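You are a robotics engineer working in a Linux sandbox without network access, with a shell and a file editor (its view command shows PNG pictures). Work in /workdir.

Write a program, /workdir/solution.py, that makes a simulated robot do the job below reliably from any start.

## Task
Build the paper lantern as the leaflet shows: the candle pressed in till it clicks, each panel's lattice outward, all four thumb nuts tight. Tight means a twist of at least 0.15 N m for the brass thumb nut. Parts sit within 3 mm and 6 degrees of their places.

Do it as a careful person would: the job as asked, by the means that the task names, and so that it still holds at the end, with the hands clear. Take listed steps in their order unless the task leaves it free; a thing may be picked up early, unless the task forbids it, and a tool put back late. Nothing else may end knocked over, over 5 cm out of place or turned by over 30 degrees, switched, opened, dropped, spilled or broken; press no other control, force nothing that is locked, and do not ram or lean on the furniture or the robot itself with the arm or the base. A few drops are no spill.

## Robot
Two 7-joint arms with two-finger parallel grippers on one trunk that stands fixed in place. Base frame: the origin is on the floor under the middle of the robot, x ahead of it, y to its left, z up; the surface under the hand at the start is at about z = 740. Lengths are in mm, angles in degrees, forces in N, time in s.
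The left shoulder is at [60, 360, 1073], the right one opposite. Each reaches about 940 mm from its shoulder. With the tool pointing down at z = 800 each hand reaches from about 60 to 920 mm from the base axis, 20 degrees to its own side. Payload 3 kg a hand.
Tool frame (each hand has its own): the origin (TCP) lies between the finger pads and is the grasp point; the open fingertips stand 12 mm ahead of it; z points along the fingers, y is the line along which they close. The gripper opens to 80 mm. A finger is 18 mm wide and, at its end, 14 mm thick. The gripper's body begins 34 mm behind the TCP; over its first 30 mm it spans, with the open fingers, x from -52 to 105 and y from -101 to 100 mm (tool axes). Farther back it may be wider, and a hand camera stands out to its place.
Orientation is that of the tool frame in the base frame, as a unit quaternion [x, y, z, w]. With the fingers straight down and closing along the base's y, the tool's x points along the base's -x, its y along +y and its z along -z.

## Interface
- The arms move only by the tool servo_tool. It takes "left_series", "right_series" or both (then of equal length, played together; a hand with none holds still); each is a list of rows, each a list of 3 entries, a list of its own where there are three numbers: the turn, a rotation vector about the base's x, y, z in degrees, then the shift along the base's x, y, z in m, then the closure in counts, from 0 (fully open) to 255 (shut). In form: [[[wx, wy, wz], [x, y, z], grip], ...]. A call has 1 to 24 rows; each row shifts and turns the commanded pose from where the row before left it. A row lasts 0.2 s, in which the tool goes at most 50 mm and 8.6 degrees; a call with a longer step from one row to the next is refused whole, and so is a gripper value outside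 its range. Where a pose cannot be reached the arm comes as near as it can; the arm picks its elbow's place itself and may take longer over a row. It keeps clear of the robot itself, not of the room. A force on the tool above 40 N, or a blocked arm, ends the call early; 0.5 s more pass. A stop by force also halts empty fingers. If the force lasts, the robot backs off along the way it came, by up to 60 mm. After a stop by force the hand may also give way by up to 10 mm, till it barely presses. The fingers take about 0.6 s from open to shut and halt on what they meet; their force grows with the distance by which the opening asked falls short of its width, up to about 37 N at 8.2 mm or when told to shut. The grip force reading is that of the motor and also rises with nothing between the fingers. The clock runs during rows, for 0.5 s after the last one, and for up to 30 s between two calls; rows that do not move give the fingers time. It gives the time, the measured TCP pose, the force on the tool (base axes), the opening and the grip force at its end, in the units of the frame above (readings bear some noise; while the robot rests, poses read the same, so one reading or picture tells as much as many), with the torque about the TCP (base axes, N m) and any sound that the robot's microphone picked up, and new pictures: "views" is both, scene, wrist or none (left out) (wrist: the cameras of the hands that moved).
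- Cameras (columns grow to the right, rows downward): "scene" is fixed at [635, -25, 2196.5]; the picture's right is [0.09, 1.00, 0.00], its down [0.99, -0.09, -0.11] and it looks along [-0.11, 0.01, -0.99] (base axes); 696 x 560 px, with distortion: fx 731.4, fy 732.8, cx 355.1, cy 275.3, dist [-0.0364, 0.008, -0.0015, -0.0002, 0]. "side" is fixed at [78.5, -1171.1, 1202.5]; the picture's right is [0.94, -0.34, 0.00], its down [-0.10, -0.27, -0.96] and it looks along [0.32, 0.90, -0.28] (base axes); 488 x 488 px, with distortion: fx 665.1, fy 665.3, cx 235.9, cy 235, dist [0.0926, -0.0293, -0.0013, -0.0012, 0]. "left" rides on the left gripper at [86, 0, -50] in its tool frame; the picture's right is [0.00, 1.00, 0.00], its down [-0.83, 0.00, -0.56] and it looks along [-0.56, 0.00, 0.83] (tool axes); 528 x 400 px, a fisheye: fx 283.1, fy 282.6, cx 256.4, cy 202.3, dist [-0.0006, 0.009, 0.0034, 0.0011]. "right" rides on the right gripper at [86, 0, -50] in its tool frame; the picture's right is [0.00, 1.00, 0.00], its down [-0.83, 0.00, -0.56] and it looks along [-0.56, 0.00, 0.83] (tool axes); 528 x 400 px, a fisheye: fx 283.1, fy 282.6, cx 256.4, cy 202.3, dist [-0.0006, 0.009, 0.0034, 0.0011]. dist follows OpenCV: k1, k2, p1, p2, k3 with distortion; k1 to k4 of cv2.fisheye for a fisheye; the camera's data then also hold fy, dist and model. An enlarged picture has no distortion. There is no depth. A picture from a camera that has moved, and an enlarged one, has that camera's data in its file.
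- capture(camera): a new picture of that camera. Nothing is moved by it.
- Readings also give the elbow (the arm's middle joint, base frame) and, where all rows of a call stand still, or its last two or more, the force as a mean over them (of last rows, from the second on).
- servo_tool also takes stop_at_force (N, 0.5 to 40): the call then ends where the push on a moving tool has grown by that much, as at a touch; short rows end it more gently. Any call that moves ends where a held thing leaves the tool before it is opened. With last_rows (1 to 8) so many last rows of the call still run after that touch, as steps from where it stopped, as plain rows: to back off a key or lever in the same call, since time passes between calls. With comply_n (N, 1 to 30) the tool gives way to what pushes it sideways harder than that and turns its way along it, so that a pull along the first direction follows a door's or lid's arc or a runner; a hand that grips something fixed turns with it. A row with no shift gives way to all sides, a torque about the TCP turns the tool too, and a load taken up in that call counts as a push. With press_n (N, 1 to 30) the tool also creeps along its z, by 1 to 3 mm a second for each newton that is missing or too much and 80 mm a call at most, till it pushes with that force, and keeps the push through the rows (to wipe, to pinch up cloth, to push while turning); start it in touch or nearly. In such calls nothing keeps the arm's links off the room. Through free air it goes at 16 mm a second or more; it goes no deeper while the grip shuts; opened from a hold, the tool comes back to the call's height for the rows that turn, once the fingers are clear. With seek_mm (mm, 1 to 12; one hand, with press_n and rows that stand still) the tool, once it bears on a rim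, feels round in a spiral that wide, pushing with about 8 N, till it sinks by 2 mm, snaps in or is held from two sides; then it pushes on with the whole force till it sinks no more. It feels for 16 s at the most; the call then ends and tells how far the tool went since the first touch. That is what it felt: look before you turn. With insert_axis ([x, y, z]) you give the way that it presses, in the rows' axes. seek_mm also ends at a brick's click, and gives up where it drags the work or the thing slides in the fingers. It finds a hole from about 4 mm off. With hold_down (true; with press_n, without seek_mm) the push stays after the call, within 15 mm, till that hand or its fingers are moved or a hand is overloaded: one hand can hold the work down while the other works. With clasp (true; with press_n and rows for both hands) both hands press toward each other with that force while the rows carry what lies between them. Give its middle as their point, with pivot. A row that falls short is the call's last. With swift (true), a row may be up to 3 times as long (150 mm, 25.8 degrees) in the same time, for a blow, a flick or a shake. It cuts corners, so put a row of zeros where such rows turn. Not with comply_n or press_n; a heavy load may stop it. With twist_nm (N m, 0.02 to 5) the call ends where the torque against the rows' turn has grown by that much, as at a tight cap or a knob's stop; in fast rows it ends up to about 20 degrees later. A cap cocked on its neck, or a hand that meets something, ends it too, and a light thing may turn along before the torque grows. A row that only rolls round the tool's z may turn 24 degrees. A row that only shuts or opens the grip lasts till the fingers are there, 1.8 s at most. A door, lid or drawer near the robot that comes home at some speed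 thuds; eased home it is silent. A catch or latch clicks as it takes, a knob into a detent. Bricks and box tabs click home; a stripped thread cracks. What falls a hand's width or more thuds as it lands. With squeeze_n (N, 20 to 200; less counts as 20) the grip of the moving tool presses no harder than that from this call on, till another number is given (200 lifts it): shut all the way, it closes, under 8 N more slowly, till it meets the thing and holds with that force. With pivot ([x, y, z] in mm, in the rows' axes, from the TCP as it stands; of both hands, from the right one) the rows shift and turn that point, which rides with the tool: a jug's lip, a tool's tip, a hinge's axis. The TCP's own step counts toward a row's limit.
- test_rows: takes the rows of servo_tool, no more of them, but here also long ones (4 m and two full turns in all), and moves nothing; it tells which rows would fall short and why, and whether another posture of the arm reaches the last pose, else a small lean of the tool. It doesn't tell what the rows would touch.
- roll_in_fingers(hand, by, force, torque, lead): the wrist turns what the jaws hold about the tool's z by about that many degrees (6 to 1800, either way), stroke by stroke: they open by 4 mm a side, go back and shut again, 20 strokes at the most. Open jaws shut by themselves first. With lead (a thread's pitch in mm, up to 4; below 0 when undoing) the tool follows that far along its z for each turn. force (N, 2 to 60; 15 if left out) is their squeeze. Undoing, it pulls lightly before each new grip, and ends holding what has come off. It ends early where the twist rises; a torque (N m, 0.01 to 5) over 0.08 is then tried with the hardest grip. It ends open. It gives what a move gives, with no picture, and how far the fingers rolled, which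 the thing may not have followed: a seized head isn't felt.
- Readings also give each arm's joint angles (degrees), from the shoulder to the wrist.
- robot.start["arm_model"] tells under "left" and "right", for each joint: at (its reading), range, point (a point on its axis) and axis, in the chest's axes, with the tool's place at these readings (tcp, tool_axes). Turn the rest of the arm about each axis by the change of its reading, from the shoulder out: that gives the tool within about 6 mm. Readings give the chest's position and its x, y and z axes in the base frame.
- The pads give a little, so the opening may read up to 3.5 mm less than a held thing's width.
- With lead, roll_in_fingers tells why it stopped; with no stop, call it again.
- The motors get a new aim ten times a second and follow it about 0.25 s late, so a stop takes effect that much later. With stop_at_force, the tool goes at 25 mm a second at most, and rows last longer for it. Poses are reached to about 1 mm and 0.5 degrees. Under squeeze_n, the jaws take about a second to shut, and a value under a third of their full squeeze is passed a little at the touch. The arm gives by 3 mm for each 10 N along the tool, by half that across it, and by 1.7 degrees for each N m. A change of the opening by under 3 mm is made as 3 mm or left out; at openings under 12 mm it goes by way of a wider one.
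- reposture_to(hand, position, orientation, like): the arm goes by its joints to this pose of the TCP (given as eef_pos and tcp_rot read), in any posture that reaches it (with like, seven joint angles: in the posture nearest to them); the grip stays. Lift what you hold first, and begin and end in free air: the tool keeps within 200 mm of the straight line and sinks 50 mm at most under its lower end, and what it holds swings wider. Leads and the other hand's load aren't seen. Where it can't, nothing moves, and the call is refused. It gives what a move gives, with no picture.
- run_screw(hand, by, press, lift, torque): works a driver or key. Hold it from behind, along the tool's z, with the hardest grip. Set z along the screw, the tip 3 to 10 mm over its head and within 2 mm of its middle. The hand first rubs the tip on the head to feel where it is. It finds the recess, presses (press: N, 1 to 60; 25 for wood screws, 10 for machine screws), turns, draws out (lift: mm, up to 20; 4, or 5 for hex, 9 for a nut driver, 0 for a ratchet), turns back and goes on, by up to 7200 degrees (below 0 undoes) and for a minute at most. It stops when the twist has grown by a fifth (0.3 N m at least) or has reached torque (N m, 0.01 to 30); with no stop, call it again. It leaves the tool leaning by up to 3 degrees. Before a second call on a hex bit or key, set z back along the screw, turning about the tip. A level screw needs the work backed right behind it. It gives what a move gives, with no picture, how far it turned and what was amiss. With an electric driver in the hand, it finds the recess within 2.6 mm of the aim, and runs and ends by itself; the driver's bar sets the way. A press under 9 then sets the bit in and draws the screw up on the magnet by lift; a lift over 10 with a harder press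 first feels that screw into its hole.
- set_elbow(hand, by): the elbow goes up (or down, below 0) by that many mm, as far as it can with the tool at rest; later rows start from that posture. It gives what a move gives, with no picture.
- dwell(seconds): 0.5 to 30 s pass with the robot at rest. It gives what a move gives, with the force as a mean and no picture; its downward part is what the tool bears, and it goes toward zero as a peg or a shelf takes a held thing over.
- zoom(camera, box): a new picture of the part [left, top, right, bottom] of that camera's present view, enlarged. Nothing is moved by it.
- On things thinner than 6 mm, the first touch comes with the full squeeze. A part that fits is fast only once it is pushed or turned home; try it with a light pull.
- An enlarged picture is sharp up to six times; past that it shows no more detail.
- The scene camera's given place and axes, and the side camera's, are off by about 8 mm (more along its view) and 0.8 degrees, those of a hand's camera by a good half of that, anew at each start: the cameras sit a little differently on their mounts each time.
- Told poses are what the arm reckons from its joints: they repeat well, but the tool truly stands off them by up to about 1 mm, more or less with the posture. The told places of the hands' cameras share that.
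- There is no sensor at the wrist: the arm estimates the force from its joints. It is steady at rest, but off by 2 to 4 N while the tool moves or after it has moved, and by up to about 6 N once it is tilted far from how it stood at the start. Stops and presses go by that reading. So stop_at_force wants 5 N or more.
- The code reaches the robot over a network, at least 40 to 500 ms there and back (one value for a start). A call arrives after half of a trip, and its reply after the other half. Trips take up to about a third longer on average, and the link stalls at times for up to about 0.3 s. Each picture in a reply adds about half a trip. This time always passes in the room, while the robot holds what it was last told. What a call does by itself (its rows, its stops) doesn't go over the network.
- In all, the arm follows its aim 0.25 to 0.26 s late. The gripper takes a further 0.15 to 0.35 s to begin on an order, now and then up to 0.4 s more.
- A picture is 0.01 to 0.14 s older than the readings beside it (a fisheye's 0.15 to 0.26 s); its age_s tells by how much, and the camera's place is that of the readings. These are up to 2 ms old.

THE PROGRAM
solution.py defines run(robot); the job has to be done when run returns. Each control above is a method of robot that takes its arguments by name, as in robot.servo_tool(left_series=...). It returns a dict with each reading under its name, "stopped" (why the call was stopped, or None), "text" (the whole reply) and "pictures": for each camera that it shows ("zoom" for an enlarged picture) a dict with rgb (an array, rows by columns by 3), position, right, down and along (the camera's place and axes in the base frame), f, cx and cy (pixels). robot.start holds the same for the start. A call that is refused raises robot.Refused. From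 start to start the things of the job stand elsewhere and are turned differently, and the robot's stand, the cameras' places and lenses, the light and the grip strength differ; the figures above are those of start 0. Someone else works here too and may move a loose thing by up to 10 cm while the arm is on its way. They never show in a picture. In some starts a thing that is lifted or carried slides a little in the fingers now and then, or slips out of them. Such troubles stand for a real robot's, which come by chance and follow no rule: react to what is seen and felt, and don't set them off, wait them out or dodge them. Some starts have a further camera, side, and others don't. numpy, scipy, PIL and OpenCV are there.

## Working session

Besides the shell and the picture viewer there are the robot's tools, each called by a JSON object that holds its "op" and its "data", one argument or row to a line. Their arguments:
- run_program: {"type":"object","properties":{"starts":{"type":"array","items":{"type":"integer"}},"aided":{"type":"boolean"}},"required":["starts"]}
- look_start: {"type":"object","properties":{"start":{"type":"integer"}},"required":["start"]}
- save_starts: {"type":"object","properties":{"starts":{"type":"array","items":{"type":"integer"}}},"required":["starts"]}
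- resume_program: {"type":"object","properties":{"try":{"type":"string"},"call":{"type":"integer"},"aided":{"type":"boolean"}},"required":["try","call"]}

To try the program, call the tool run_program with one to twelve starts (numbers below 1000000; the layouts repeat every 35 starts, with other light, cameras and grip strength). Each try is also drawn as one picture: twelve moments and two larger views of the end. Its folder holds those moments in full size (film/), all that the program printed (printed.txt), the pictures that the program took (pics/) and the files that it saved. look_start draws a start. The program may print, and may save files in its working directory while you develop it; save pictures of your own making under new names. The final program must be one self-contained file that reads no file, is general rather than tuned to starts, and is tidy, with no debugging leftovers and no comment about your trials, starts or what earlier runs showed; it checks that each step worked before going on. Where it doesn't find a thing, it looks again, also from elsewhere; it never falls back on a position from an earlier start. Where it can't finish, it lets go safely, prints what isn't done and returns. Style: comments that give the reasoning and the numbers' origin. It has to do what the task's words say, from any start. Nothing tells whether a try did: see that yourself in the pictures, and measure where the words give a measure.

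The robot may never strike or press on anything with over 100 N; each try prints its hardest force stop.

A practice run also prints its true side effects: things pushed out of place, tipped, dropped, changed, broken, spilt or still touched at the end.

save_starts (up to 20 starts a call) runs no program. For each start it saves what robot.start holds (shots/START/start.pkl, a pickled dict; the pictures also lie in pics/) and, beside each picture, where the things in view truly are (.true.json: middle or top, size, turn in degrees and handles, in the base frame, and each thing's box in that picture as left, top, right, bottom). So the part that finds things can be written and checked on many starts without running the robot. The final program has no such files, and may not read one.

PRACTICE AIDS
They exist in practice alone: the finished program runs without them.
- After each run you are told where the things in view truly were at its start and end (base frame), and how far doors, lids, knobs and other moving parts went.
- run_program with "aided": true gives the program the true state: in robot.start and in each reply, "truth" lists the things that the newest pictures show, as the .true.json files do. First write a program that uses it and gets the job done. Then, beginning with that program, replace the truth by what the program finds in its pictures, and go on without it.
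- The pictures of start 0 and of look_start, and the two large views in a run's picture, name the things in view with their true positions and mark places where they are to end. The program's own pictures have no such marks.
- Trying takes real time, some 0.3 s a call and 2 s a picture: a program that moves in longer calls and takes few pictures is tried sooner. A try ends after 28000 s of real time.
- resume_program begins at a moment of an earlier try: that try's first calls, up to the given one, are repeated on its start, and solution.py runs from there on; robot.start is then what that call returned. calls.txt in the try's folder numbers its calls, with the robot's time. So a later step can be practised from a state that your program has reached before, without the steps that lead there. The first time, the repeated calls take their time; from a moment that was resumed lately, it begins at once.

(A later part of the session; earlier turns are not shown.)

```bash
cd /workdir; awk '$1>=40 && $1<=76' runs/055_start80/log.txt | sed 's/  */ /g' | cut -c1-200 | grep -v steer | head -90
```

```text
 40 606 plan => left panel(664.3 216.2 748.0|-107.7 0.0 -2.2) grip(-15.0 0.0 114.0|180.0 0.0 180.0)c0.6 seat(406.2 15.6 770.0|-134.5 0.0 0.0)
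 41 611 > grasp left panel(664.3 216.2 748.0|-107.7 0.0 -2.2) grip(-15.0 0.0 114.0|180.0 0.0 180.0)c0.6
 44 616 shut 4.5 24.5
 44 616 grasp => [ 0.04 -0.01 1. ]
 45 618 > put left panel(665.6 216.1 772.4|-107.6 0.3 -2.2) seat(406.2 15.6 770.0|-134.5 0.0 0.0)
 46 622 DROP (407.6 14.1 947.5|-134.6 -0.1 -0.0)
 48 626 !! put the panel has slipped from the fingers
 51 636 reposture left (400.0 560.0 1120.0|180.0 0.0 180.0) => None
 51 636 > look_for panel(407.9 14.2 0.0|0.0 0.0 0.0)
 57 648 fit 3 base:0.70 post:0.70 post:0.79 post:0.79 post:0.74 candle:0.69 | base(0.2 0.9 -1.2|-0.1 0.0 0.0) 
 57 648 fit 3 panel stand:0.98 panel:0.72 panel:0.57 | panel stand(0.5 -0.8 -1.0|0.1 0.0 0.0) panel(1.6 -1.0 -1.0|-1.5 0.0 -1.4) panel(0.8 -1.2 -1.0|0.1 0.0 2.6) 
 57 648 fit 3 panel:0.65 base:0.75 post:0.87 post:0.79 post:0.85 post:0.74 candle:0.68 | base(0.0 0.0 -1.1|-0.0 0.0 0.0) panel(-0.0 0.3 -1.1|0.3 0.0 0.4) f57_7
 57 648 fit 3 panel:0.03 panel stand:0.98 panel:0.71 panel:0.52 | panel stand(0.0 0.0 -0.9|0.0 0.0 0.0) panel(1.1 -0.2 -0.9|-1.6 0.0 -1.4) panel(0.8 -0.3 -0.9|-0.0 0.0 2.7) panel(-0.4 -0.0 -0.9|-0.1 0
 57 648 fit 3 panel:0.03 panel stand:0.98 panel:0.71 panel:0.52 | panel stand(0.0 0.0 -0.9|0.0 0.0 0.0) panel(1.1 -0.2 -0.9|-1.6 0.0 -1.4) panel(0.8 -0.3 -0.9|-0.0 0.0 2.7) panel(-0.9 0.0 -0.9|-0.2 -0
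 57 648 fit 3 panel:0.03 panel stand:0.98 panel:0.71 panel:0.52 | panel stand(0.0 0.0 -0.9|0.0 0.0 0.0) panel(1.1 -0.2 -0.9|-1.6 0.0 -1.4) panel(0.8 -0.3 -0.9|-0.0 0.0 2.7) panel(-0.5 -0.1 -0.9|-0.1 0
 57 648 hunt panel(408.2 -54.8 744.7|135.8 -0.4 90.4) (0.0 0.0 0.0|0.0 0.0 90.0) True => 0.51
 57 648 hunt panel(409.8 43.1 765.3|43.2 0.2 9.9) (0.0 0.0 0.0|0.0 0.0 0.0) True => 0.82
 57 648 hunt panel(466.2 67.4 798.9|87.2 87.9 -127.6) (0.0 0.0 0.0|0.0 90.0 0.0) True => 0.67
 57 648 > identify panel(409.8 43.1 765.3|43.2 0.2 9.9)
 63 668 hunt panel(458.7 -26.0 742.2|-150.5 0.0 90.0) (0.0 0.0 0.0|0.0 0.0 90.0) False => 0.15
 63 668 fit 3 panel:0.24 | panel(5.4 -0.0 0.2|-0.0 -3.7 0.0) f63_8
 63 668 fit 3 panel:0.19 | panel(-6.6 0.1 0.4|-0.0 4.6 -0.0) f63_9
 63 668 hunt panel(418.9 34.6 740.0|45.7 0.0 0.0) (0.0 0.0 0.0|0.0 0.0 0.0) False => 0.28
 63 668 fit 3 panel:0.33 | panel(1.7 -0.3 0.2|-0.6 0.0 0.0) f63_10
 63 668 fit 3 panel:0.47 | panel(3.5 0.7 -1.6|-0.1 0.0 0.0) f63_11
 63 668 hunt panel(363.7 -18.5 794.5|46.2 90.0 0.0) (0.0 0.0 0.0|0.0 90.0 0.0) False => 0.24
 63 668 fit 3 panel:0.46 | panel(-0.1 1.0 -1.0|-0.0 0.0 1.2) f63_12
 63 668 fit 3 panel:0.49 | panel(-1.6 0.6 -0.9|-0.0 0.0 -0.5) f63_13
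 63 668 hunt panel(417.9 -11.1 744.3|-175.5 2.1 89.8) (0.0 0.0 0.0|0.0 0.0 90.0) True => 0.13
 63 668 fit 3 panel:0.07 | panel(-1.5 -0.7 -0.8|2.2 0.4 -1.8) f63_14
 63 668 fit 3 panel:0.06 | panel(-3.0 -0.7 0.2|1.3 2.1 0.3) f63_15
 63 668 hunt panel(428.0 29.4 747.6|44.5 -1.6 -3.4) (0.0 0.0 0.0|0.0 0.0 0.0) True => 0.31
 63 668 fit 3 panel:0.62 | panel(-2.7 -1.1 2.4|0.5 0.1 -0.8) f63_16
 63 668 fit 3 panel:0.64 | panel(1.5 -0.4 5.5|1.2 -1.1 -0.4) f63_17
 63 668 hunt panel(363.4 -13.1 796.3|62.6 88.2 20.5) (0.0 0.0 0.0|0.0 90.0 0.0) True => 0.30
 63 668 fit 3 panel:0.43 | panel(-2.3 -3.9 -4.7|-0.5 1.9 -3.1) f63_18
 63 668 fit 3 panel:0.55 | panel(-3.5 1.5 -1.8|2.8 -2.0 3.5) f63_19
 63 668 identify => False
 63 668 hunt panel(454.8 126.2 744.1|-55.4 -0.3 90.2) (0.0 0.0 0.0|0.0 0.0 90.0) True => 0.68
 63 668 hunt panel(385.2 7.3 741.6|-138.1 -0.3 -1.0) (0.0 0.0 0.0|0.0 0.0 0.0) True => 0.46
 63 668 hunt panel(633.7 -96.2 795.4|153.3 85.4 15.1) (0.0 0.0 0.0|0.0 90.0 0.0) True => 0.41
 63 668 > identify panel(454.8 126.2 744.1|-55.4 -0.3 90.2)
 69 693 hunt panel(436.4 23.2 742.2|-145.2 0.0 90.0) (0.0 0.0 0.0|0.0 0.0 90.0) False => 0.39
 69 693 fit 3 panel:0.33 | panel(-3.3 -0.6 -0.0|0.0 0.1 0.0) f69_20
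 69 693 fit 3 panel:0.43 | panel(3.2 0.7 -0.0|0.0 -0.1 0.0) f69_21
 69 693 hunt panel(419.4 77.4 740.0|-31.4 0.0 0.0) (0.0 0.0 0.0|0.0 0.0 0.0) False => 0.10
 69 693 fit 3 panel:0.08 | panel(-4.2 2.7 0.1|-1.8 0.0 0.0) f69_22
 69 693 fit 3 panel:0.04 | panel(5.4 2.1 0.0|2.2 0.0 0.0) f69_23
 69 693 hunt panel(378.5 126.1 794.5|-54.0 90.0 0.0) (0.0 0.0 0.0|0.0 90.0 0.0) False => 0.08
 69 693 fit 3 panel:0.10 | panel(0.2 -6.1 -3.3|0.0 0.0 -2.9) f69_24
 69 693 fit 3 panel:0.09 | panel(0.0 8.0 4.9|0.0 0.0 4.8) f69_25
 69 693 hunt panel(372.1 128.1 743.8|28.8 0.6 89.3) (0.0 0.0 0.0|0.0 0.0 90.0) True => 0.20
 69 693 fit 3 panel:0.13 | panel(-4.2 -0.9 -0.2|2.1 6.0 1.2) f69_26
 69 693 fit 3 panel:0.15 | panel(2.2 -2.9 -0.8|2.2 -2.5 -5.5) f69_27
 69 693 hunt panel(422.8 77.8 742.3|126.8 2.2 -2.5) (0.0 0.0 0.0|0.0 0.0 0.0) True => 0.11
 69 693 fit 3 panel:0.09 | panel(2.2 1.8 -5.8|2.2 -2.1 -0.5) f69_28
 69 693 fit 3 panel:0.12 | panel(2.3 -0.2 -0.9|-0.8 -2.0 -0.6) f69_29
 69 693 hunt panel(375.1 126.5 794.7|-0.0 86.2 60.5) (0.0 0.0 0.0|0.0 90.0 0.0) True => 0.11
 69 693 fit 3 panel:0.07 | panel(-3.7 3.5 1.5|0.6 0.8 1.6) f69_30
 69 693 fit 3 panel:0.07 | panel(3.6 1.5 1.7|-1.1 1.4 1.1) f69_31
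 69 693 identify => False
 69 693 hunt panel(344.2 155.0 744.2|34.7 -0.4 89.6) (0.0 0.0 0.0|0.0 0.0 90.0) True => 0.64
 69 693 hunt panel(571.9 -40.5 761.2|137.1 -6.2 -0.4) (0.0 0.0 0.0|0.0 0.0 0.0) True => 0.40
 69 693 hunt panel(440.9 56.5 798.4|-77.4 83.7 58.7) (0.0 0.0 0.0|0.0 90.0 0.0) True => 0.41
 69 693 > identify panel(344.2 155.0 744.2|34.7 -0.4 89.6)
 75 717 hunt panel(440.9 147.7 742.2|-54.9 0.0 90.0) (0.0 0.0 0.0|0.0 0.0 90.0) False => 1.37
 75 717 fit 3 panel:0.99 | panel(-3.4 0.6 -2.9|-0.0 -0.2 0.0) 
 75 717 fit 3 panel:1.00 | panel(2.9 0.9 -2.9|-0.0 0.2 -0.0) 
 75 717 hunt panel(402.8 98.4 740.0|132.9 0.0 0.0) (0.0 0.0 0.0|0.0 0.0 0.0) False => 0.02
 75 717 fit 3 panel:0.07 | panel(-4.2 2.3 -0.2|2.9 0.0 0.0) f75_32
 75 717 fit 3 panel:0.04 | panel(5.6 -0.7 -0.0|-1.7 0.0 0.0) f75_33
 75 717 hunt panel(449.5 49.2 794.5|146.3 90.0 0.0) (0.0 0.0 0.0|0.0 90.0 0.0) False => 0.02
 75 717 fit 3 panel:0.04 | panel(-0.0 -0.5 -0.3|0.0 0.0 -0.5) f75_34
 75 717 fit 3 panel:0.05 | panel(-0.0 -0.7 -1.0|-0.0 0.0 -0.7) f75_35
 75 717 identify => True
 75 717 look_for => True
 75 717 joints [-34 -29 3 140 2 69 -32] [ -8 -38 45 145 28 66 -150]
 75 717 > fit_panel 
 75 717 > stand_panel_up panel(441.7 152.3 742.2|125.0 0.0 -90.0)
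 75 717 > first_shove panel(441.7 152.3 742.2|125.0 0.0 -90.0) 
 75 717 !! first_shove the fallen panel can't be got at
 75 717 > stand_panel_up panel(441.5 151.7 742.2|124.9 0.0 -90.0)
 75 717 > first_shove panel(441.5 151.7 742.2|124.9 0.0 -90.0) 
 75 717 !! first_shove the fallen panel can't be got at
```

```bash
cd /workdir; awk '$1>=394 && $1<=422' runs/055_start80/log.txt | sed 's/  */ /g' | cut -c1-200 | grep -v steer | head -50; ls runs/055_start80 | head -5;  ls runs/055_start80/pics | wc -l
```

```text
 394 1737 hunt panel(519.3 173.0 742.2|-62.8 0.0 90.0) (0.0 0.0 0.0|0.0 0.0 90.0) False => 2.96
 394 1737 fit 3 panel:1.00 | panel(-3.1 0.5 -1.8|0.0 0.1 0.0) 
 394 1737 fit 3 panel:1.00 | panel(3.0 -0.4 -1.7|0.0 -0.1 0.0) 
 394 1737 hunt panel(460.4 154.5 740.0|-120.9 0.0 0.0) (0.0 0.0 0.0|0.0 0.0 0.0) False => 2.56
 394 1737 fit 3 panel:0.04 | panel(0.1 -0.7 -0.0|0.8 0.0 0.0) f394_159
 394 1737 fit 3 panel:0.03 | panel(0.8 -0.5 -0.0|0.1 0.0 0.0) f394_160
 394 1737 hunt panel(532.4 140.5 794.5|168.4 90.0 0.0) (0.0 0.0 0.0|0.0 90.0 0.0) False => 2.02
 394 1737 fit 3 panel:0.03 | panel(-0.0 0.6 -1.0|-0.0 0.0 0.5) f394_161
 394 1737 fit 3 panel:0.03 | panel(0.0 -1.3 2.2|-0.0 0.0 -0.1) f394_162
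 394 1737 identify => True
 394 1737 look_for => True
 394 1737 joints [-38 -29 7 140 4 69 -34] [ -18 -26 45 139 21 62 -144]
 394 1737 > fit_panel 
 394 1737 > stand_panel_up panel(647.8 206.8 742.2|-107.8 0.0 90.0)
 394 1737 > first_shove panel(647.8 206.8 742.2|-107.8 0.0 90.0) 
 394 1737 !! first_shove the fallen panel can't be got at
 394 1737 > stand_panel_up panel(625.5 291.4 742.2|-17.8 0.0 90.0)
 394 1737 > first_shove panel(625.5 291.4 742.2|-17.8 0.0 90.0) 
 394 1737 !! first_shove the fallen panel can't be got at
 394 1737 > stand_panel_up panel(519.5 176.6 742.2|-62.7 0.0 90.0)
 394 1737 > scoop_up panel(519.5 176.6 742.2|-62.7 0.0 90.0) left grip(-15.0 0.0 114.0|180.0 0.0 180.0)c0.6 seat(663.7 215.0 748.0|72.2 0.0 0.0)
 394 1737 > skim left -0.60
 398 1757 touch stopped in row 9 ( F [-0.9, 0.7, 1.0] T [-0.11, -0.16, 0.12] o 39.9
 398 1757 sink_to left (362.4 112.3 749.1|117.3 0.0 180.0) 6 => 3.20
 401 1771 skim => True
 402 1772 shut 4.5 24.1
 403 1774 > find_again left panel stand(606.5 233.3 740.0|-107.8 0.0 0.0)
 409 1788 !! find_again the panel stand is not where it was
 409 1788 > put left panel(615.0 246.3 1006.3|56.8 -0.1 0.1) seat(663.7 215.0 748.0|72.2 0.0 0.0)
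 409 1788 > lower left panel(615.0 246.3 1006.3|56.8 -0.1 0.1) seat(663.7 215.0 748.0|72.2 0.0 0.0) 0 0 False
 412 1792 fit 2 panel:0.97 | panel(3.5 0.3 0.3|0.0 -0.6 0.0) 
 412 1792 gauge_load left panel(723.7 218.4 937.7|72.5 -0.4 -0.0) => 0.97
 414 1796 fit 1 panel:0.86 panel stand:0.40 | panel stand(-6.8 0.1 0.3|-1.1 0.0 0.0) 
 414 1796 line_up left panel(663.4 215.2 773.1|72.4 0.1 0.1) seat(663.7 215.0 748.0|72.2 0.0 0.0) => True False
 415 1798 > find_again left panel stand(606.5 233.3 740.0|-107.8 0.0 0.0)
 421 1812 !! find_again the panel stand is not where it was
 421 1812 > lower left panel(616.6 250.0 1006.4|56.8 -0.6 0.1) seat(663.7 215.0 748.0|72.2 0.0 0.0) 0 0 True
calls.txt
f103_37.jpg
f103_38.jpg
f103_39.jpg
f103_40.jpg
386
```

```bash
cd /workdir; ls runs/055_start80/pics | sed -n '1,3p'; ls runs/055_start80/pics | grep png | awk -F_ '$1>=636 && $1<=648'; sed -n '636,648p' runs/055_start80/calls.txt | cut -c1-100; cat mont.py; sed -n 90,200p devlayer.py; cat sv.py
```

```text
276_zoom.json
276_zoom.png
283_zoom.json
638_left.png
640_left.png
642_left.png
644_zoom.png
646_zoom.png
648_zoom.png
636 1770.7 s servo_tool
637 1772.0 s servo_tool
638 1773.8 s servo_tool
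639 1777.5 s servo_tool
640 1777.8 s capture
641 1781.3 s servo_tool
642 1781.7 s capture
643 1787.6 s servo_tool
644 1787.9 s capture
645 1792.5 s servo_tool
646 1792.9 s zoom
647 1793.3 s zoom
648 1796.0 s servo_tool
import sys,cv2,numpy as np
def mont(files,out,cols=3,h=480):
    ims=[]
    for f in files:
        im=cv2.imread(f) if isinstance(f,str) else f
        s=h/im.shape[0]; im=cv2.resize(im,None,fx=s,fy=s,interpolation=cv2.INTER_CUBIC if s>1 else cv2.INTER_AREA)
        if isinstance(f,str): cv2.putText(im,f.split('/')[-1][:-4],(4,16),0,0.5,(0,0,255),1)
        ims.append(im)
    w=max(i.shape[1] for i in ims)
    ims=[np.pad(i,((0,h-i.shape[0]),(0,w-i.shape[1]),(0,0))) for i in ims]
    while len(ims)%cols: ims.append(np.zeros_like(ims[0]))
    cv2.imwrite(out,np.vstack([np.hstack(ims[k:k+cols]) for k in range(0,len(ims),cols)]))
if __name__=='__main__':
    mont(sys.argv[4:],sys.argv[1],int(sys.argv[2]),int(sys.argv[3]))
    dump(s,f"state{ST['calls']}.pkl"); return _lf(s,thing)
Bench.look_for=lf
def dump(s,f):
    D=dict(things=[(t.kind,t.place,t.home,s.things.index(t.holder) if t.holder in s.things else (None if t.holder is None else [a.name for a in s.arms if a.hand is t.holder][0]),t in s.fitted) for t in s.things],aloft=[t.aloft for t in s.things],
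      arms=[(a.mount.pose,a.balance,a.aim,a.closure,vars(a.lens)) for a in s.arms],clutter=s.clutter.astype(np.float32),heights=s.heights.astype(np.float32),table=s.table,field=s.field,work=s.work_spot,sorted=s.panels_sorted,
      grip=s.grip and (s.grip.place,s.grip.width),origin=s.origin and (s.origin.place,s.things.index(s.origin.holder) if s.origin.holder else None))
    pickle.dump(D,open(f,'wb'))
_attempt=Lantern.attempt
def attempt(s,step,done,tries):
    def st():
        if s.surveyed: dump(s,f"step{ST['calls']}.pkl"); log('joints',*[np.round(a.joints).astype(int) for a in s.arms])
        step()
    return _attempt(s,st,done,tries)
Lantern.attempt=attempt
_open=Arm.open_to
def open_to(s,w,**k):
    _open(s,w,**k)
    if w==0: log('shut',s.opening,s.reply[s.name+'_finger_force'])
Arm.open_to=open_to
# offline survey replay helper
from tw import *
import tw,sys,os,re,time
np.set_printoptions(precision=2,suppress=True,linewidth=220)
def pp(T): return '(%.1f %.1f %.1f|%.2f %.2f %.2f)'%(*T[:3,3],*Rotation.from_matrix(T[:3,:3]).as_euler('xyz',degrees=True))
def replay(run,cls=None):
    i=int(run.split('start')[1]); fs=[f for f in sorted(glob.glob(f'runs/{run}/pics/*.png'),key=lambda f:int(f.split('/')[-1].split('_')[0])) if '/000_' not in f][:18]
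    if run.startswith('027'): fs[4],fs[5]=fs[5],fs[4]; fs[10],fs[11]=fs[11],fs[10]
    class R: start=pickle.load(open(f'shots/{i%35}/start.pkl','rb'))
    b=(cls or Bench)(R); b.out=[]; b.go=lambda *a:None; b.find_again=lambda a,t: b.out.append('AGAIN '+t.kind)
    def nowhere(t): raise Setback('no '+t.kind)
    b.find_anywhere=nowhere
    if int(run[:3])<30: b.look_around=lambda: [b.arms[k//2].look() for k in range(4)]
    for a in b.arms:
        a.look=lambda a=a: a.view(loadpic(fs.pop(0))); a.zoom=lambda *x,a=a: a.view(loadpic(fs.pop(0))); a.open_to=lambda w,a=a: setattr(a,'opening',w+.1)
    return b
def load_state(f,cls=None,robot=None):
    D=pickle.load(open(f,'rb'))
    class R: start=pickle.load(open('shots/0/start.pkl','rb'))
    b=(cls or Lantern)(robot or R); T=[]
    for k,p,h,ho,fi in D['things']:
        t=Thing(k,p); t.home=h; T.append(t)
    for t,(k,p,h,ho,fi) in zip(T,D['things']):
        t.holder=None if ho is None else (T[ho] if isinstance(ho,int) else [a.hand for a in b.arms if a.name==ho][0])
        if fi: b.fitted.append(t)
    for t,al in zip(T,D.get('aloft',[])): t.aloft=al
    for t in T:
        if t.holder is None: t.home=t.place
    b.way_made=True; b.things=T; b.base=b.of_kind('base')[0]
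    for a,(m,bal,aim,cl,lens) in zip(b.arms,D['arms']):
        a.mount.pose=m; a.balance=bal; a.aim=aim; a.hand.pose=aim; a.closure=cl; a.opening=80*(1-cl/255); a.lens=Lens.__new__(Lens); vars(a.lens).update(lens)
    b.clutter,b.table,b.field,b.work_spot,b.panels_sorted=D['clutter'].astype(float),D['table'],D['field'],D['work'],D['sorted']; b.calibrated=b.surveyed=True
    h=np.zeros(GRID.shape[:2]); np.maximum.at(h,cell_at(b.clutter),b.clutter[:,2]-740); b.raise_clutter(D['heights']>0 if 'heights' in D else ndimage.binary_opening(ndimage.maximum_filter(h,3)>0,np.ones((10,10))))
    return b
def pics_after(run,call):
    "picture files taken after this call, in order"
    C=[l.split() for l in open(f'runs/{run}/calls.txt')]; C=[int(c[0]) for c in C if c and c[-1] in('capture','zoom')]
    fs=[f for f in sorted(glob.glob(f'runs/{run}/pics/*.png'),key=lambda f:int(f.split('/')[-1].split('_')[0])) if '/000_' not in f]
    return [f for c,f in zip(C[::-1],fs[::-1]) if c>call][::-1]
```

```bash
cd /workdir; R=runs/055_start80; python3 mont.py m.png 3 400 $R/f57_7.jpg $R/f63_17.jpg $R/pics/640_left.png $R/pics/642_left.png $R/pics/644_zoom.png $R/pics/648_zoom.png 2>&1 | tail -1; ls $R/pics | grep png | awk -F_ '$1>=636 && $1<=660' | tr '\n' ' '; cat src/c_vision.py
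```

```text
638_left.png 640_left.png 642_left.png 644_zoom.png 646_zoom.png 648_zoom.png 659_left.png # ---------------------------------------------------------------------------------------------
# Finding things by their colours
# ---------------------------------------------------------------------------------------------

CELL = 5.0
GRID = np.stack(np.meshgrid(np.arange(200, 1150, CELL), np.arange(-800, 800, CELL), indexing="ij"), -1)


def grid_at(height):
    return np.concatenate([GRID, np.full((*GRID.shape[:2], 1), height)], -1)


def cell_at(points):
    index = np.round((points[..., :2] - GRID[0, 0]) / CELL).clip(0, np.array(GRID.shape[:2]) - 1)
    return tuple(index.astype(int).T)


def cells_near(point, radius):
    return np.linalg.norm(GRID - point[:2], axis=-1) < radius


def material_map(views, things, material, height):
    """For each cell of the table: the views' summed chances of that material at that height,
    and how many views show the cell past the known things."""
    total, count = np.zeros(GRID.shape[:2]), np.zeros(GRID.shape[:2])
    for view in views:
        rows, columns, shown = view.look_up(grid_at(height), view.uncovered(things))
        total += view.materials[rows, columns, material] * shown
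        count += shown
    return total, count


def appearance(view, group):
    """Sample points of the group as this view would see it, and of the table right around it:
    their places, materials and weights. Small patches weigh more than their area."""
    origin = view.camera[:3, 3]
    corners = np.concatenate([thing.corners() for thing in group])
    shadow = origin + (corners - origin) * ((origin[2] - TABLE) / np.maximum(origin[2] - corners[:, 2:], 20))
    askew = pose(yaw=yaw_of(group[0].pose) + 17)   # so that no row of samples runs along an edge
    shadow = apply(inverse(askew), shadow)
    low, high = shadow.min(0) - 10, shadow.max(0) + 10
    step = np.sqrt(np.prod((high - low)[:2]) / 900)
    x, y = np.meshgrid(np.arange(low[0], high[0], step), np.arange(low[1], high[1], step))
    spots = apply(askew, np.c_[x.ravel(), y.ravel(), np.full(x.size, TABLE)])
    rays = unit(spots - origin)
    material, reach = cast(origin, rays, group)
    hit = np.isfinite(reach)
    used = ndimage.binary_dilation(hit.reshape(x.shape), iterations=max(2, int(7 / step))).ravel()
    spots[hit] = origin + rays[hit] * reach[hit, None]
    weights = np.bincount(material[used])[material[used]] ** -0.5
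    return spots[used], material[used], weights / weights.sum()


def match(views, masks, group, shifts):
    """How well the group, shifted over the table by each of these, suits the views: 0 to 1."""
    total, seen = 0.05, 0.15   # a place that no view shows scores a third
    for view, uncovered in zip(views, masks):
        points, material, weights = appearance(view, group)
        rows, columns, shown = view.look_up(points + shifts[:, None], uncovered)
        total = total + (view.materials[rows, columns, material] * shown) @ weights
        seen = seen + shown @ weights
    return total / seen


def settle_on(views, masks, group, radius, symmetry):
    """Moves the group to its best match within that radius, in ever finer steps; gives the score."""
    thing = group[0]
    turns = np.arange(-symmetry / 2, symmetry / 2, 15.0) if symmetry else [0]
    for step in (radius / 4, radius / 10, min(radius / 24, 1.5)):
        span = np.arange(-4, 5) * step if step > radius / 5 else np.arange(-2, 3) * step
        shifts = np.array([(x, y, 0) for x in span for y in span])
        middle, start, best = pose(*thing.corners().mean(0)), thing.pose, (-1, None)
        for turn in turns:
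            thing.pose = middle @ pose(yaw=turn) @ inverse(middle) @ start
            scores = match(views, masks, group, shifts)
            if scores.max() > best[0]:
                best = scores.max(), pose(*shifts[scores.argmax()]) @ thing.pose
        thing.pose = best[1]
        if symmetry:
            turns = np.arange(-2, 3) * (turns[1] - turns[0]) / 3
    return best[0]


# Per kind: the material that gives it away and that material's height over the table, the size
# of the patch, and the turn after which the thing looks the same (0: any).
CLUES = {
    "post stand": (PALE, 28, 100, 90), "panel stand": (PALE, 26, 130, 180), "base": (DARK, 30, 130, 90),
    "frame": (DARK, 14, 150, 90), "candle": (WHITE, 25, 35, 180), "nut": (BRASS, 13, 20, 0),
    "post": (WOOD, 15, 50, 180), "panel": (WHITE, 4, 100, 180),
}


def search(views, group, others, where):
    """Moves the group to one place among these cells after another whose colours suit it, the most
    promising first. On a thing they suit to 0.45 or more, and on most others to less than 0.3."""
    thing = group[0]
    material, height, size, symmetry = CLUES[thing.kind]
    total, count = material_map(views, others, material, TABLE + height)
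    green, green_count = material_map(views, others, GREEN, TABLE)
    # A likely place has much of the material, and table all around it.
    green = (green + 0.07) / (green_count + 0.1)
    inner, outer = int(1.6 * size / CELL), int(1.6 * size / CELL) + 6
    ring = ((outer ** 2 * ndimage.uniform_filter(green, outer) - inner ** 2 * ndimage.uniform_filter(green, inner))
            / (outer ** 2 - inner ** 2)).clip(0)
    promise = ndimage.uniform_filter(total / (count + 0.1), int(size / CELL)) * ring ** 2 * where
    masks = [view.uncovered(others) for view in views]
    start, middle = thing.pose, thing.corners().mean(0)
    for _ in range(8):
        if promise.max() < 0.02:
            return
        spot = GRID[np.unravel_index(promise.argmax(), promise.shape)]
        promise[cells_near(spot, 0.6 * size)] = 0
        thing.pose = pose(*(spot - middle[:2])) @ start
        score = settle_on(views, masks, group, 0.45 * size, symmetry)
        score *= (np.sqrt(ring) * where)[cell_at(thing.middle())]
        promise[cells_near(thing.middle(), 0.5 * size)] = 0
        if score > 0.3:
            yield score


def hunt(views, surprises, thing, rest, where, aloft):
    """Moves a fallen thing to where, among these cells, it best explains colours that nothing else
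    does, by breeding from random poses; gives the score, up to 1 for each view. rest: a pose in
    which it can lie on the table. aloft: whether it may also lie higher, or lean."""
    random = np.random.default_rng(0)
    corners = np.concatenate([solid.corners for solid in thing.solids])
    centre = (corners.min(0) + corners.max(0)) / 2
    solids = [solid for solid in thing.solids if solid.material != BLACK]
    points = np.concatenate([solid.edge_points + (0.2 * (solid.corners.mean(0) - solid.edge_points)).clip(-3, 3)
                             for solid in solids]) - centre
    materials = np.concatenate([np.full(len(solid.edge_points), solid.material) for solid in solids])
    chosen = random.permutation(len(points))[:48]
    points, materials, corners = points[chosen], materials[chosen], corners - centre

    def rate(genes):
        """A pose's genes: x, y, yaw; its lean about x and y, and the height of its lowest corner."""
        turns = Rotation.from_euler("zxy", genes[:, 2:5], degrees=True).as_matrix() @ rest[:3, :3]
        places = np.c_[genes[:, :2], TABLE + np.abs(genes[:, 5]) - (turns[:, 2] @ corners.T).min(1)]
        cloud = places[:, None] + points @ turns.transpose(0, 2, 1)
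        scores = -np.linalg.norm(genes[:, 3:] / (300, 300, 1000), axis=1) - 9 * ~where[cell_at(places)]
        for view, (surprise, reach) in zip(views, surprises):
            rows, columns, shown = view.look_up(cloud, reach > 0)
            shown &= reach[rows, columns] > np.linalg.norm(cloud - view.camera[:3, 3], axis=-1) - 3
            scores += (surprise[rows, columns, materials] * shown).mean(1)
        return scores, turns, places

    free, count = np.repeat([1, aloft], 3), int(np.clip(3 * where.sum(), 3000, 30000))
    genes = random.uniform((-3, -3, 0, -45, -45, 0), (3, 3, 360, 45, 45, 190), (count, 6)) * free
    genes[::2, 3:] = 0
    genes[:, :2] += random.choice(GRID[where], count)
    for step in np.geomspace(8, 0.4, 20):
        genes = genes[np.argsort(-rate(genes)[0])[:60]]
        genes = np.r_[genes, np.repeat(genes, 6, 0) + random.normal(0, step, (360, 6)) * free * (random.random((360, 6)) < 0.6)]
    scores, turns, places = rate(genes[:1])
    found = pose(*places[0])
    found[:3, :3] = turns[0]
    thing.pose = found @ pose(*-centre)
    return scores[0]


# ---------------------------------------------------------------------------------------------
# Measuring things by their edges
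# ---------------------------------------------------------------------------------------------

PROFILE = np.arange(-15, 16)


def find_edges(view, points, tangents, things, span):
    """For the model's edge points that this view shows between two materials: their indices,
    their directions across the edge in the picture, pixels per mm, and where the picture has
    such an edge within span mm (with a weight, 0 where it has none)."""
    origin = view.camera[:3, 3]
    index = np.flatnonzero(view.shows(view.project(points)))
    across = np.cross(tangents[index], unit(points[index] - origin))
    slanted = np.linalg.norm(across, axis=1) > 0.15
    index, across = index[slanted], unit(across[slanted])
    first, first_reach = view.cast(points[index] - 0.04 * across, things)
    second, second_reach = view.cast(points[index] + 0.04 * across, things)
    nearest = np.minimum(first_reach, second_reach) - np.linalg.norm(points[index] - origin, axis=1)
    usable = (first != second) & (first != HAND) & (second != HAND) & (np.abs(nearest) < 4.0)
    index, across, first, second = index[usable], across[usable], first[usable], second[usable]
    if not len(index):
        return None
    pixels = view.project(points[index])
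    along = unit(view.project(points[index] + 0.5 * tangents[index]) - pixels)
    normal = view.project(points[index] + across) - pixels
    normal -= along * (normal * along).sum(1, keepdims=True)
    scale = np.linalg.norm(normal, axis=1)
    normal = unit(normal)
    step = np.maximum(span * scale / 12, 0.8)
    line = pixels[:, None] + normal[:, None] * (step[:, None] * PROFILE)[..., None]
    colours = np.mean([view.colours(line + k * along[:, None]) for k in (-2, -1, 0, 1, 2)], axis=0)
    # An edge is a peak of the colour's change, with the first material before it and the second after.
    change = np.linalg.norm(colours[:, 2:] - colours[:, :-2], axis=2)
    odds = np.log(likelihoods(colours) + 0.3)
    rows = np.arange(len(index))
    verdict = odds[rows, :, first] - odds[rows, :, second]
    plausible = np.clip((verdict[:, :-6] - verdict[:, 6:]) / 3 - 0.2, 0, 1)
    before, peak, after = change[:, 1:-3], change[:, 2:-2], change[:, 3:-1]
    offsets = step[:, None] * PROFILE[3:-3]
    nearness = np.exp(-0.5 * (offsets / np.maximum(0.7 * span * scale, 1.5)[:, None]) ** 2)
    merit = np.sqrt(peak) * plausible * nearness * (peak >= before) * (peak > after) * (peak > 5)
    merit *= view.shows(line[:, :-6]) & view.shows(line[:, 6:])
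    best = merit.argmax(1)
    before, peak, after = before[rows, best], peak[rows, best], after[rows, best]
    found = offsets[rows, best] + step * 0.5 * (after - before) / np.maximum(2 * peak - before - after, 1e-3)
    weight = (merit[rows, best] > 0.3) * plausible[rows, best] * np.minimum(peak / 20, 1)
    return index, normal, scale, pixels + normal * (found * (weight > 0))[:, None], weight


def fit(views, unknowns, things, span, parts=None):
    """Moves things till their edges lie on those in the views; gives each part's share that do.

    unknowns: for each thing to move, how far it may be off along and about the axes of its own
    frame, or of a pose given as a third entry. things: all that may hide them or lie behind them.
    parts: the things whose edges count, if not the unknowns.
    """
    parts = parts or [unknown[0] for unknown in unknowns]
    things = list({id(thing): thing for thing in [*parts, *things]}.values())
    owner = np.concatenate([np.full(len(part.edge_points), k) for k, part in enumerate(parts)])
    movers = [(thing, thing.place, inverse(thing.pose) @ about[0] if about else np.eye(4))
              for thing, _, *about in unknowns]
    freedom = np.concatenate([unknown[1] for unknown in unknowns]).astype(float)
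    basis = np.diag(freedom)[freedom > 0]
    change = np.zeros(len(basis))

    def move(amounts):
        for (thing, start, about), (x, y, z, roll, pitch, yaw) in zip(movers, (amounts @ basis).reshape(-1, 6)):
            thing.place = start @ about @ pose(x, y, z, yaw, pitch, roll) @ inverse(about)
        return np.concatenate([apply(part.pose, part.edge_points) for part in parts])

    def misses(amounts):
        points = move(amounts)
        return np.concatenate([((view.project(points[index]) - target) * normal).sum(1) / scale
                               for view, (index, normal, scale, target, _) in seen])

    for span in np.geomspace(span, 0.5, max(2, int(np.log2(span) + 3))):
        points = move(change)
        tangents = np.concatenate([part.edge_tangents @ part.pose[:3, :3].T for part in parts])
        seen = [(view, find_edges(view, points, tangents, things, span)) for view in views]
        seen = [(view, edges) for view, edges in seen if edges is not None]
        if not seen:
            return np.zeros(len(parts))
        index, scale, weight = (np.concatenate([edges[k] for _, edges in seen]) for k in (0, 2, 4))
        noise = np.hypot(0.1, 0.4 / scale)
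        for _ in range(4):
            miss = misses(change)
            slope = np.stack([(misses(change + 0.01 * e) - miss) / 0.01 for e in np.eye(len(basis))], 1)
            trust = weight / noise ** 2 / (1 + (miss / np.hypot(1.5 * noise, span / 4)) ** 2) ** 2
            # Neighbouring samples err alike, so a part's count as no more than 40 for each view.
            trust *= np.minimum(1, 40 * len(seen) / np.bincount(owner[index])[owner[index]])
            change -= np.linalg.solve(slope.T @ (trust[:, None] * slope) + np.eye(len(basis)),
                                      slope.T @ (trust * miss) + change)
    agree = (weight > 0) & (np.abs(misses(change)) < 0.3 + 2.5 * noise)
    return np.bincount(owner[index], agree, len(parts)) / np.maximum(np.bincount(owner[index], None, len(parts)), 8)


# ---------------------------------------------------------------------------------------------
# Which way round a part is
# ---------------------------------------------------------------------------------------------


def brightness(view, points, things):
    """The picture's log brightness at these points, nan where something hides them."""
    pixels = view.project(points)
    hidden = view.cast(points, things)[1] < np.linalg.norm(points - view.camera[:3, 3], axis=1) - 0.5
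    return np.where(view.shows(pixels) & ~hidden, np.log(view.colours(pixels[None])[0].mean(1) + 4), np.nan)


def contrast(view, frame, marks, flank, things):
    """How much brighter (or darker, below 0) these marks are than both of what lies flank mm to
    either side of them, along the frame's y; for the marks that the view shows."""
    left, middle, right = (brightness(view, apply(frame, np.add(marks, [0, side * flank, 0])), things)
                           for side in (-1, 0, 1))
    contrasts = middle - np.clip(middle, np.minimum(left, right), np.maximum(left, right))
    return contrasts[np.isfinite(contrasts)]


def groove_turn(views, post, things):
    """The turn that brings the model's grooves onto the post's, or None if the views don't tell.
    A groove shows as a dark strip in a face and as a dark notch in the top; plain wood varies by
    a few percent. Of two opposite faces just one has a groove."""
    notch = [(x, y, POST_LENGTH) for x in (6.5, 7.5, 8.5) for y in (-1, 0, 1)]
    strip = [(10, y, z) for z in range(30, 125, 10) for y in (-1, 1)]
    evidence = np.zeros(4)
    for side in range(4):
        for view in views:
            for marks in (notch, strip):
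                contrasts = contrast(view, post.pose @ pose(yaw=90 * side), marks, 6.5, things)
                if len(contrasts) > 5:
                    evidence[side] += np.clip(np.median(np.abs(contrasts)) / 0.15 - 1, -1, 1)
    x, y = evidence[:2] - evidence[2:]
    return None if min(abs(x), abs(y)) < 0.6 else np.degrees(np.arctan2(np.sign(y), np.sign(x))) - 45


def wick_turn(views, candle, things):
    """0 if the lying candle's wick is where the model has it, 180 if at the other end, else None.
    It is a pale stub, 5 mm long, against the table."""
    evidence = np.zeros(2)
    for end, (face, outward) in enumerate(((CANDLE_LENGTH, 1), (0, -1))):
        for view in views:
            lines = [contrast(view, candle.pose, [(0, y, face + outward * z) for z in (2.5, 3, 3.5, 4)], 3, things)
                     for y in np.arange(-1.5, 1.6, 0.5)]
            evidence[end] = max([evidence[end]] + [np.median(line) for line in lines if len(line) > 1])
    return None if evidence.max() < 0.1 + 2 * evidence.min() else 180 * evidence.argmax()


def shows_hole(views, nut, things):
    """Whether the face that the model has closed is dark in its middle."""
    contrasts = np.concatenate([contrast(view, nut.pose, [(0, 0, NUT_HEIGHT)], 5.5, things) for view in views])
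    return len(contrasts) > 0 and np.median(contrasts) < -0.3


def lattice_turn(views, panel, things):
    """0 if the panel's lattice is where the model has it, 180 if on the other face, else None.
    The lattice has a border of dark wood; the paper covers the other face all over."""
    evidence = 0.0
    for side in (-1, 1):
        border = apply(panel.pose, [(x, 2.25 * side, PANEL_HEIGHT - 4) for x in range(-45, 46, 5)])
        for view in views:
            shown = np.isfinite(brightness(view, border, things))
            if shown.sum() > 8 and abs(unit(view.camera[:3, 3] - border[9]) @ panel.pose[:3, 1]) > 0.25:
                red, green, _ = np.median(view.colours(view.project(border[shown])[None])[0], axis=0) + 4
                # Paper in deep shade is dark too, but not reddish.
                evidence -= side * np.clip(min(np.log(110 / green) / 0.3, (np.log(red / green) - 0.1) / 0.08), -1, 1)
    return None if abs(evidence) < 0.6 else 180 * (evidence < 0)
```

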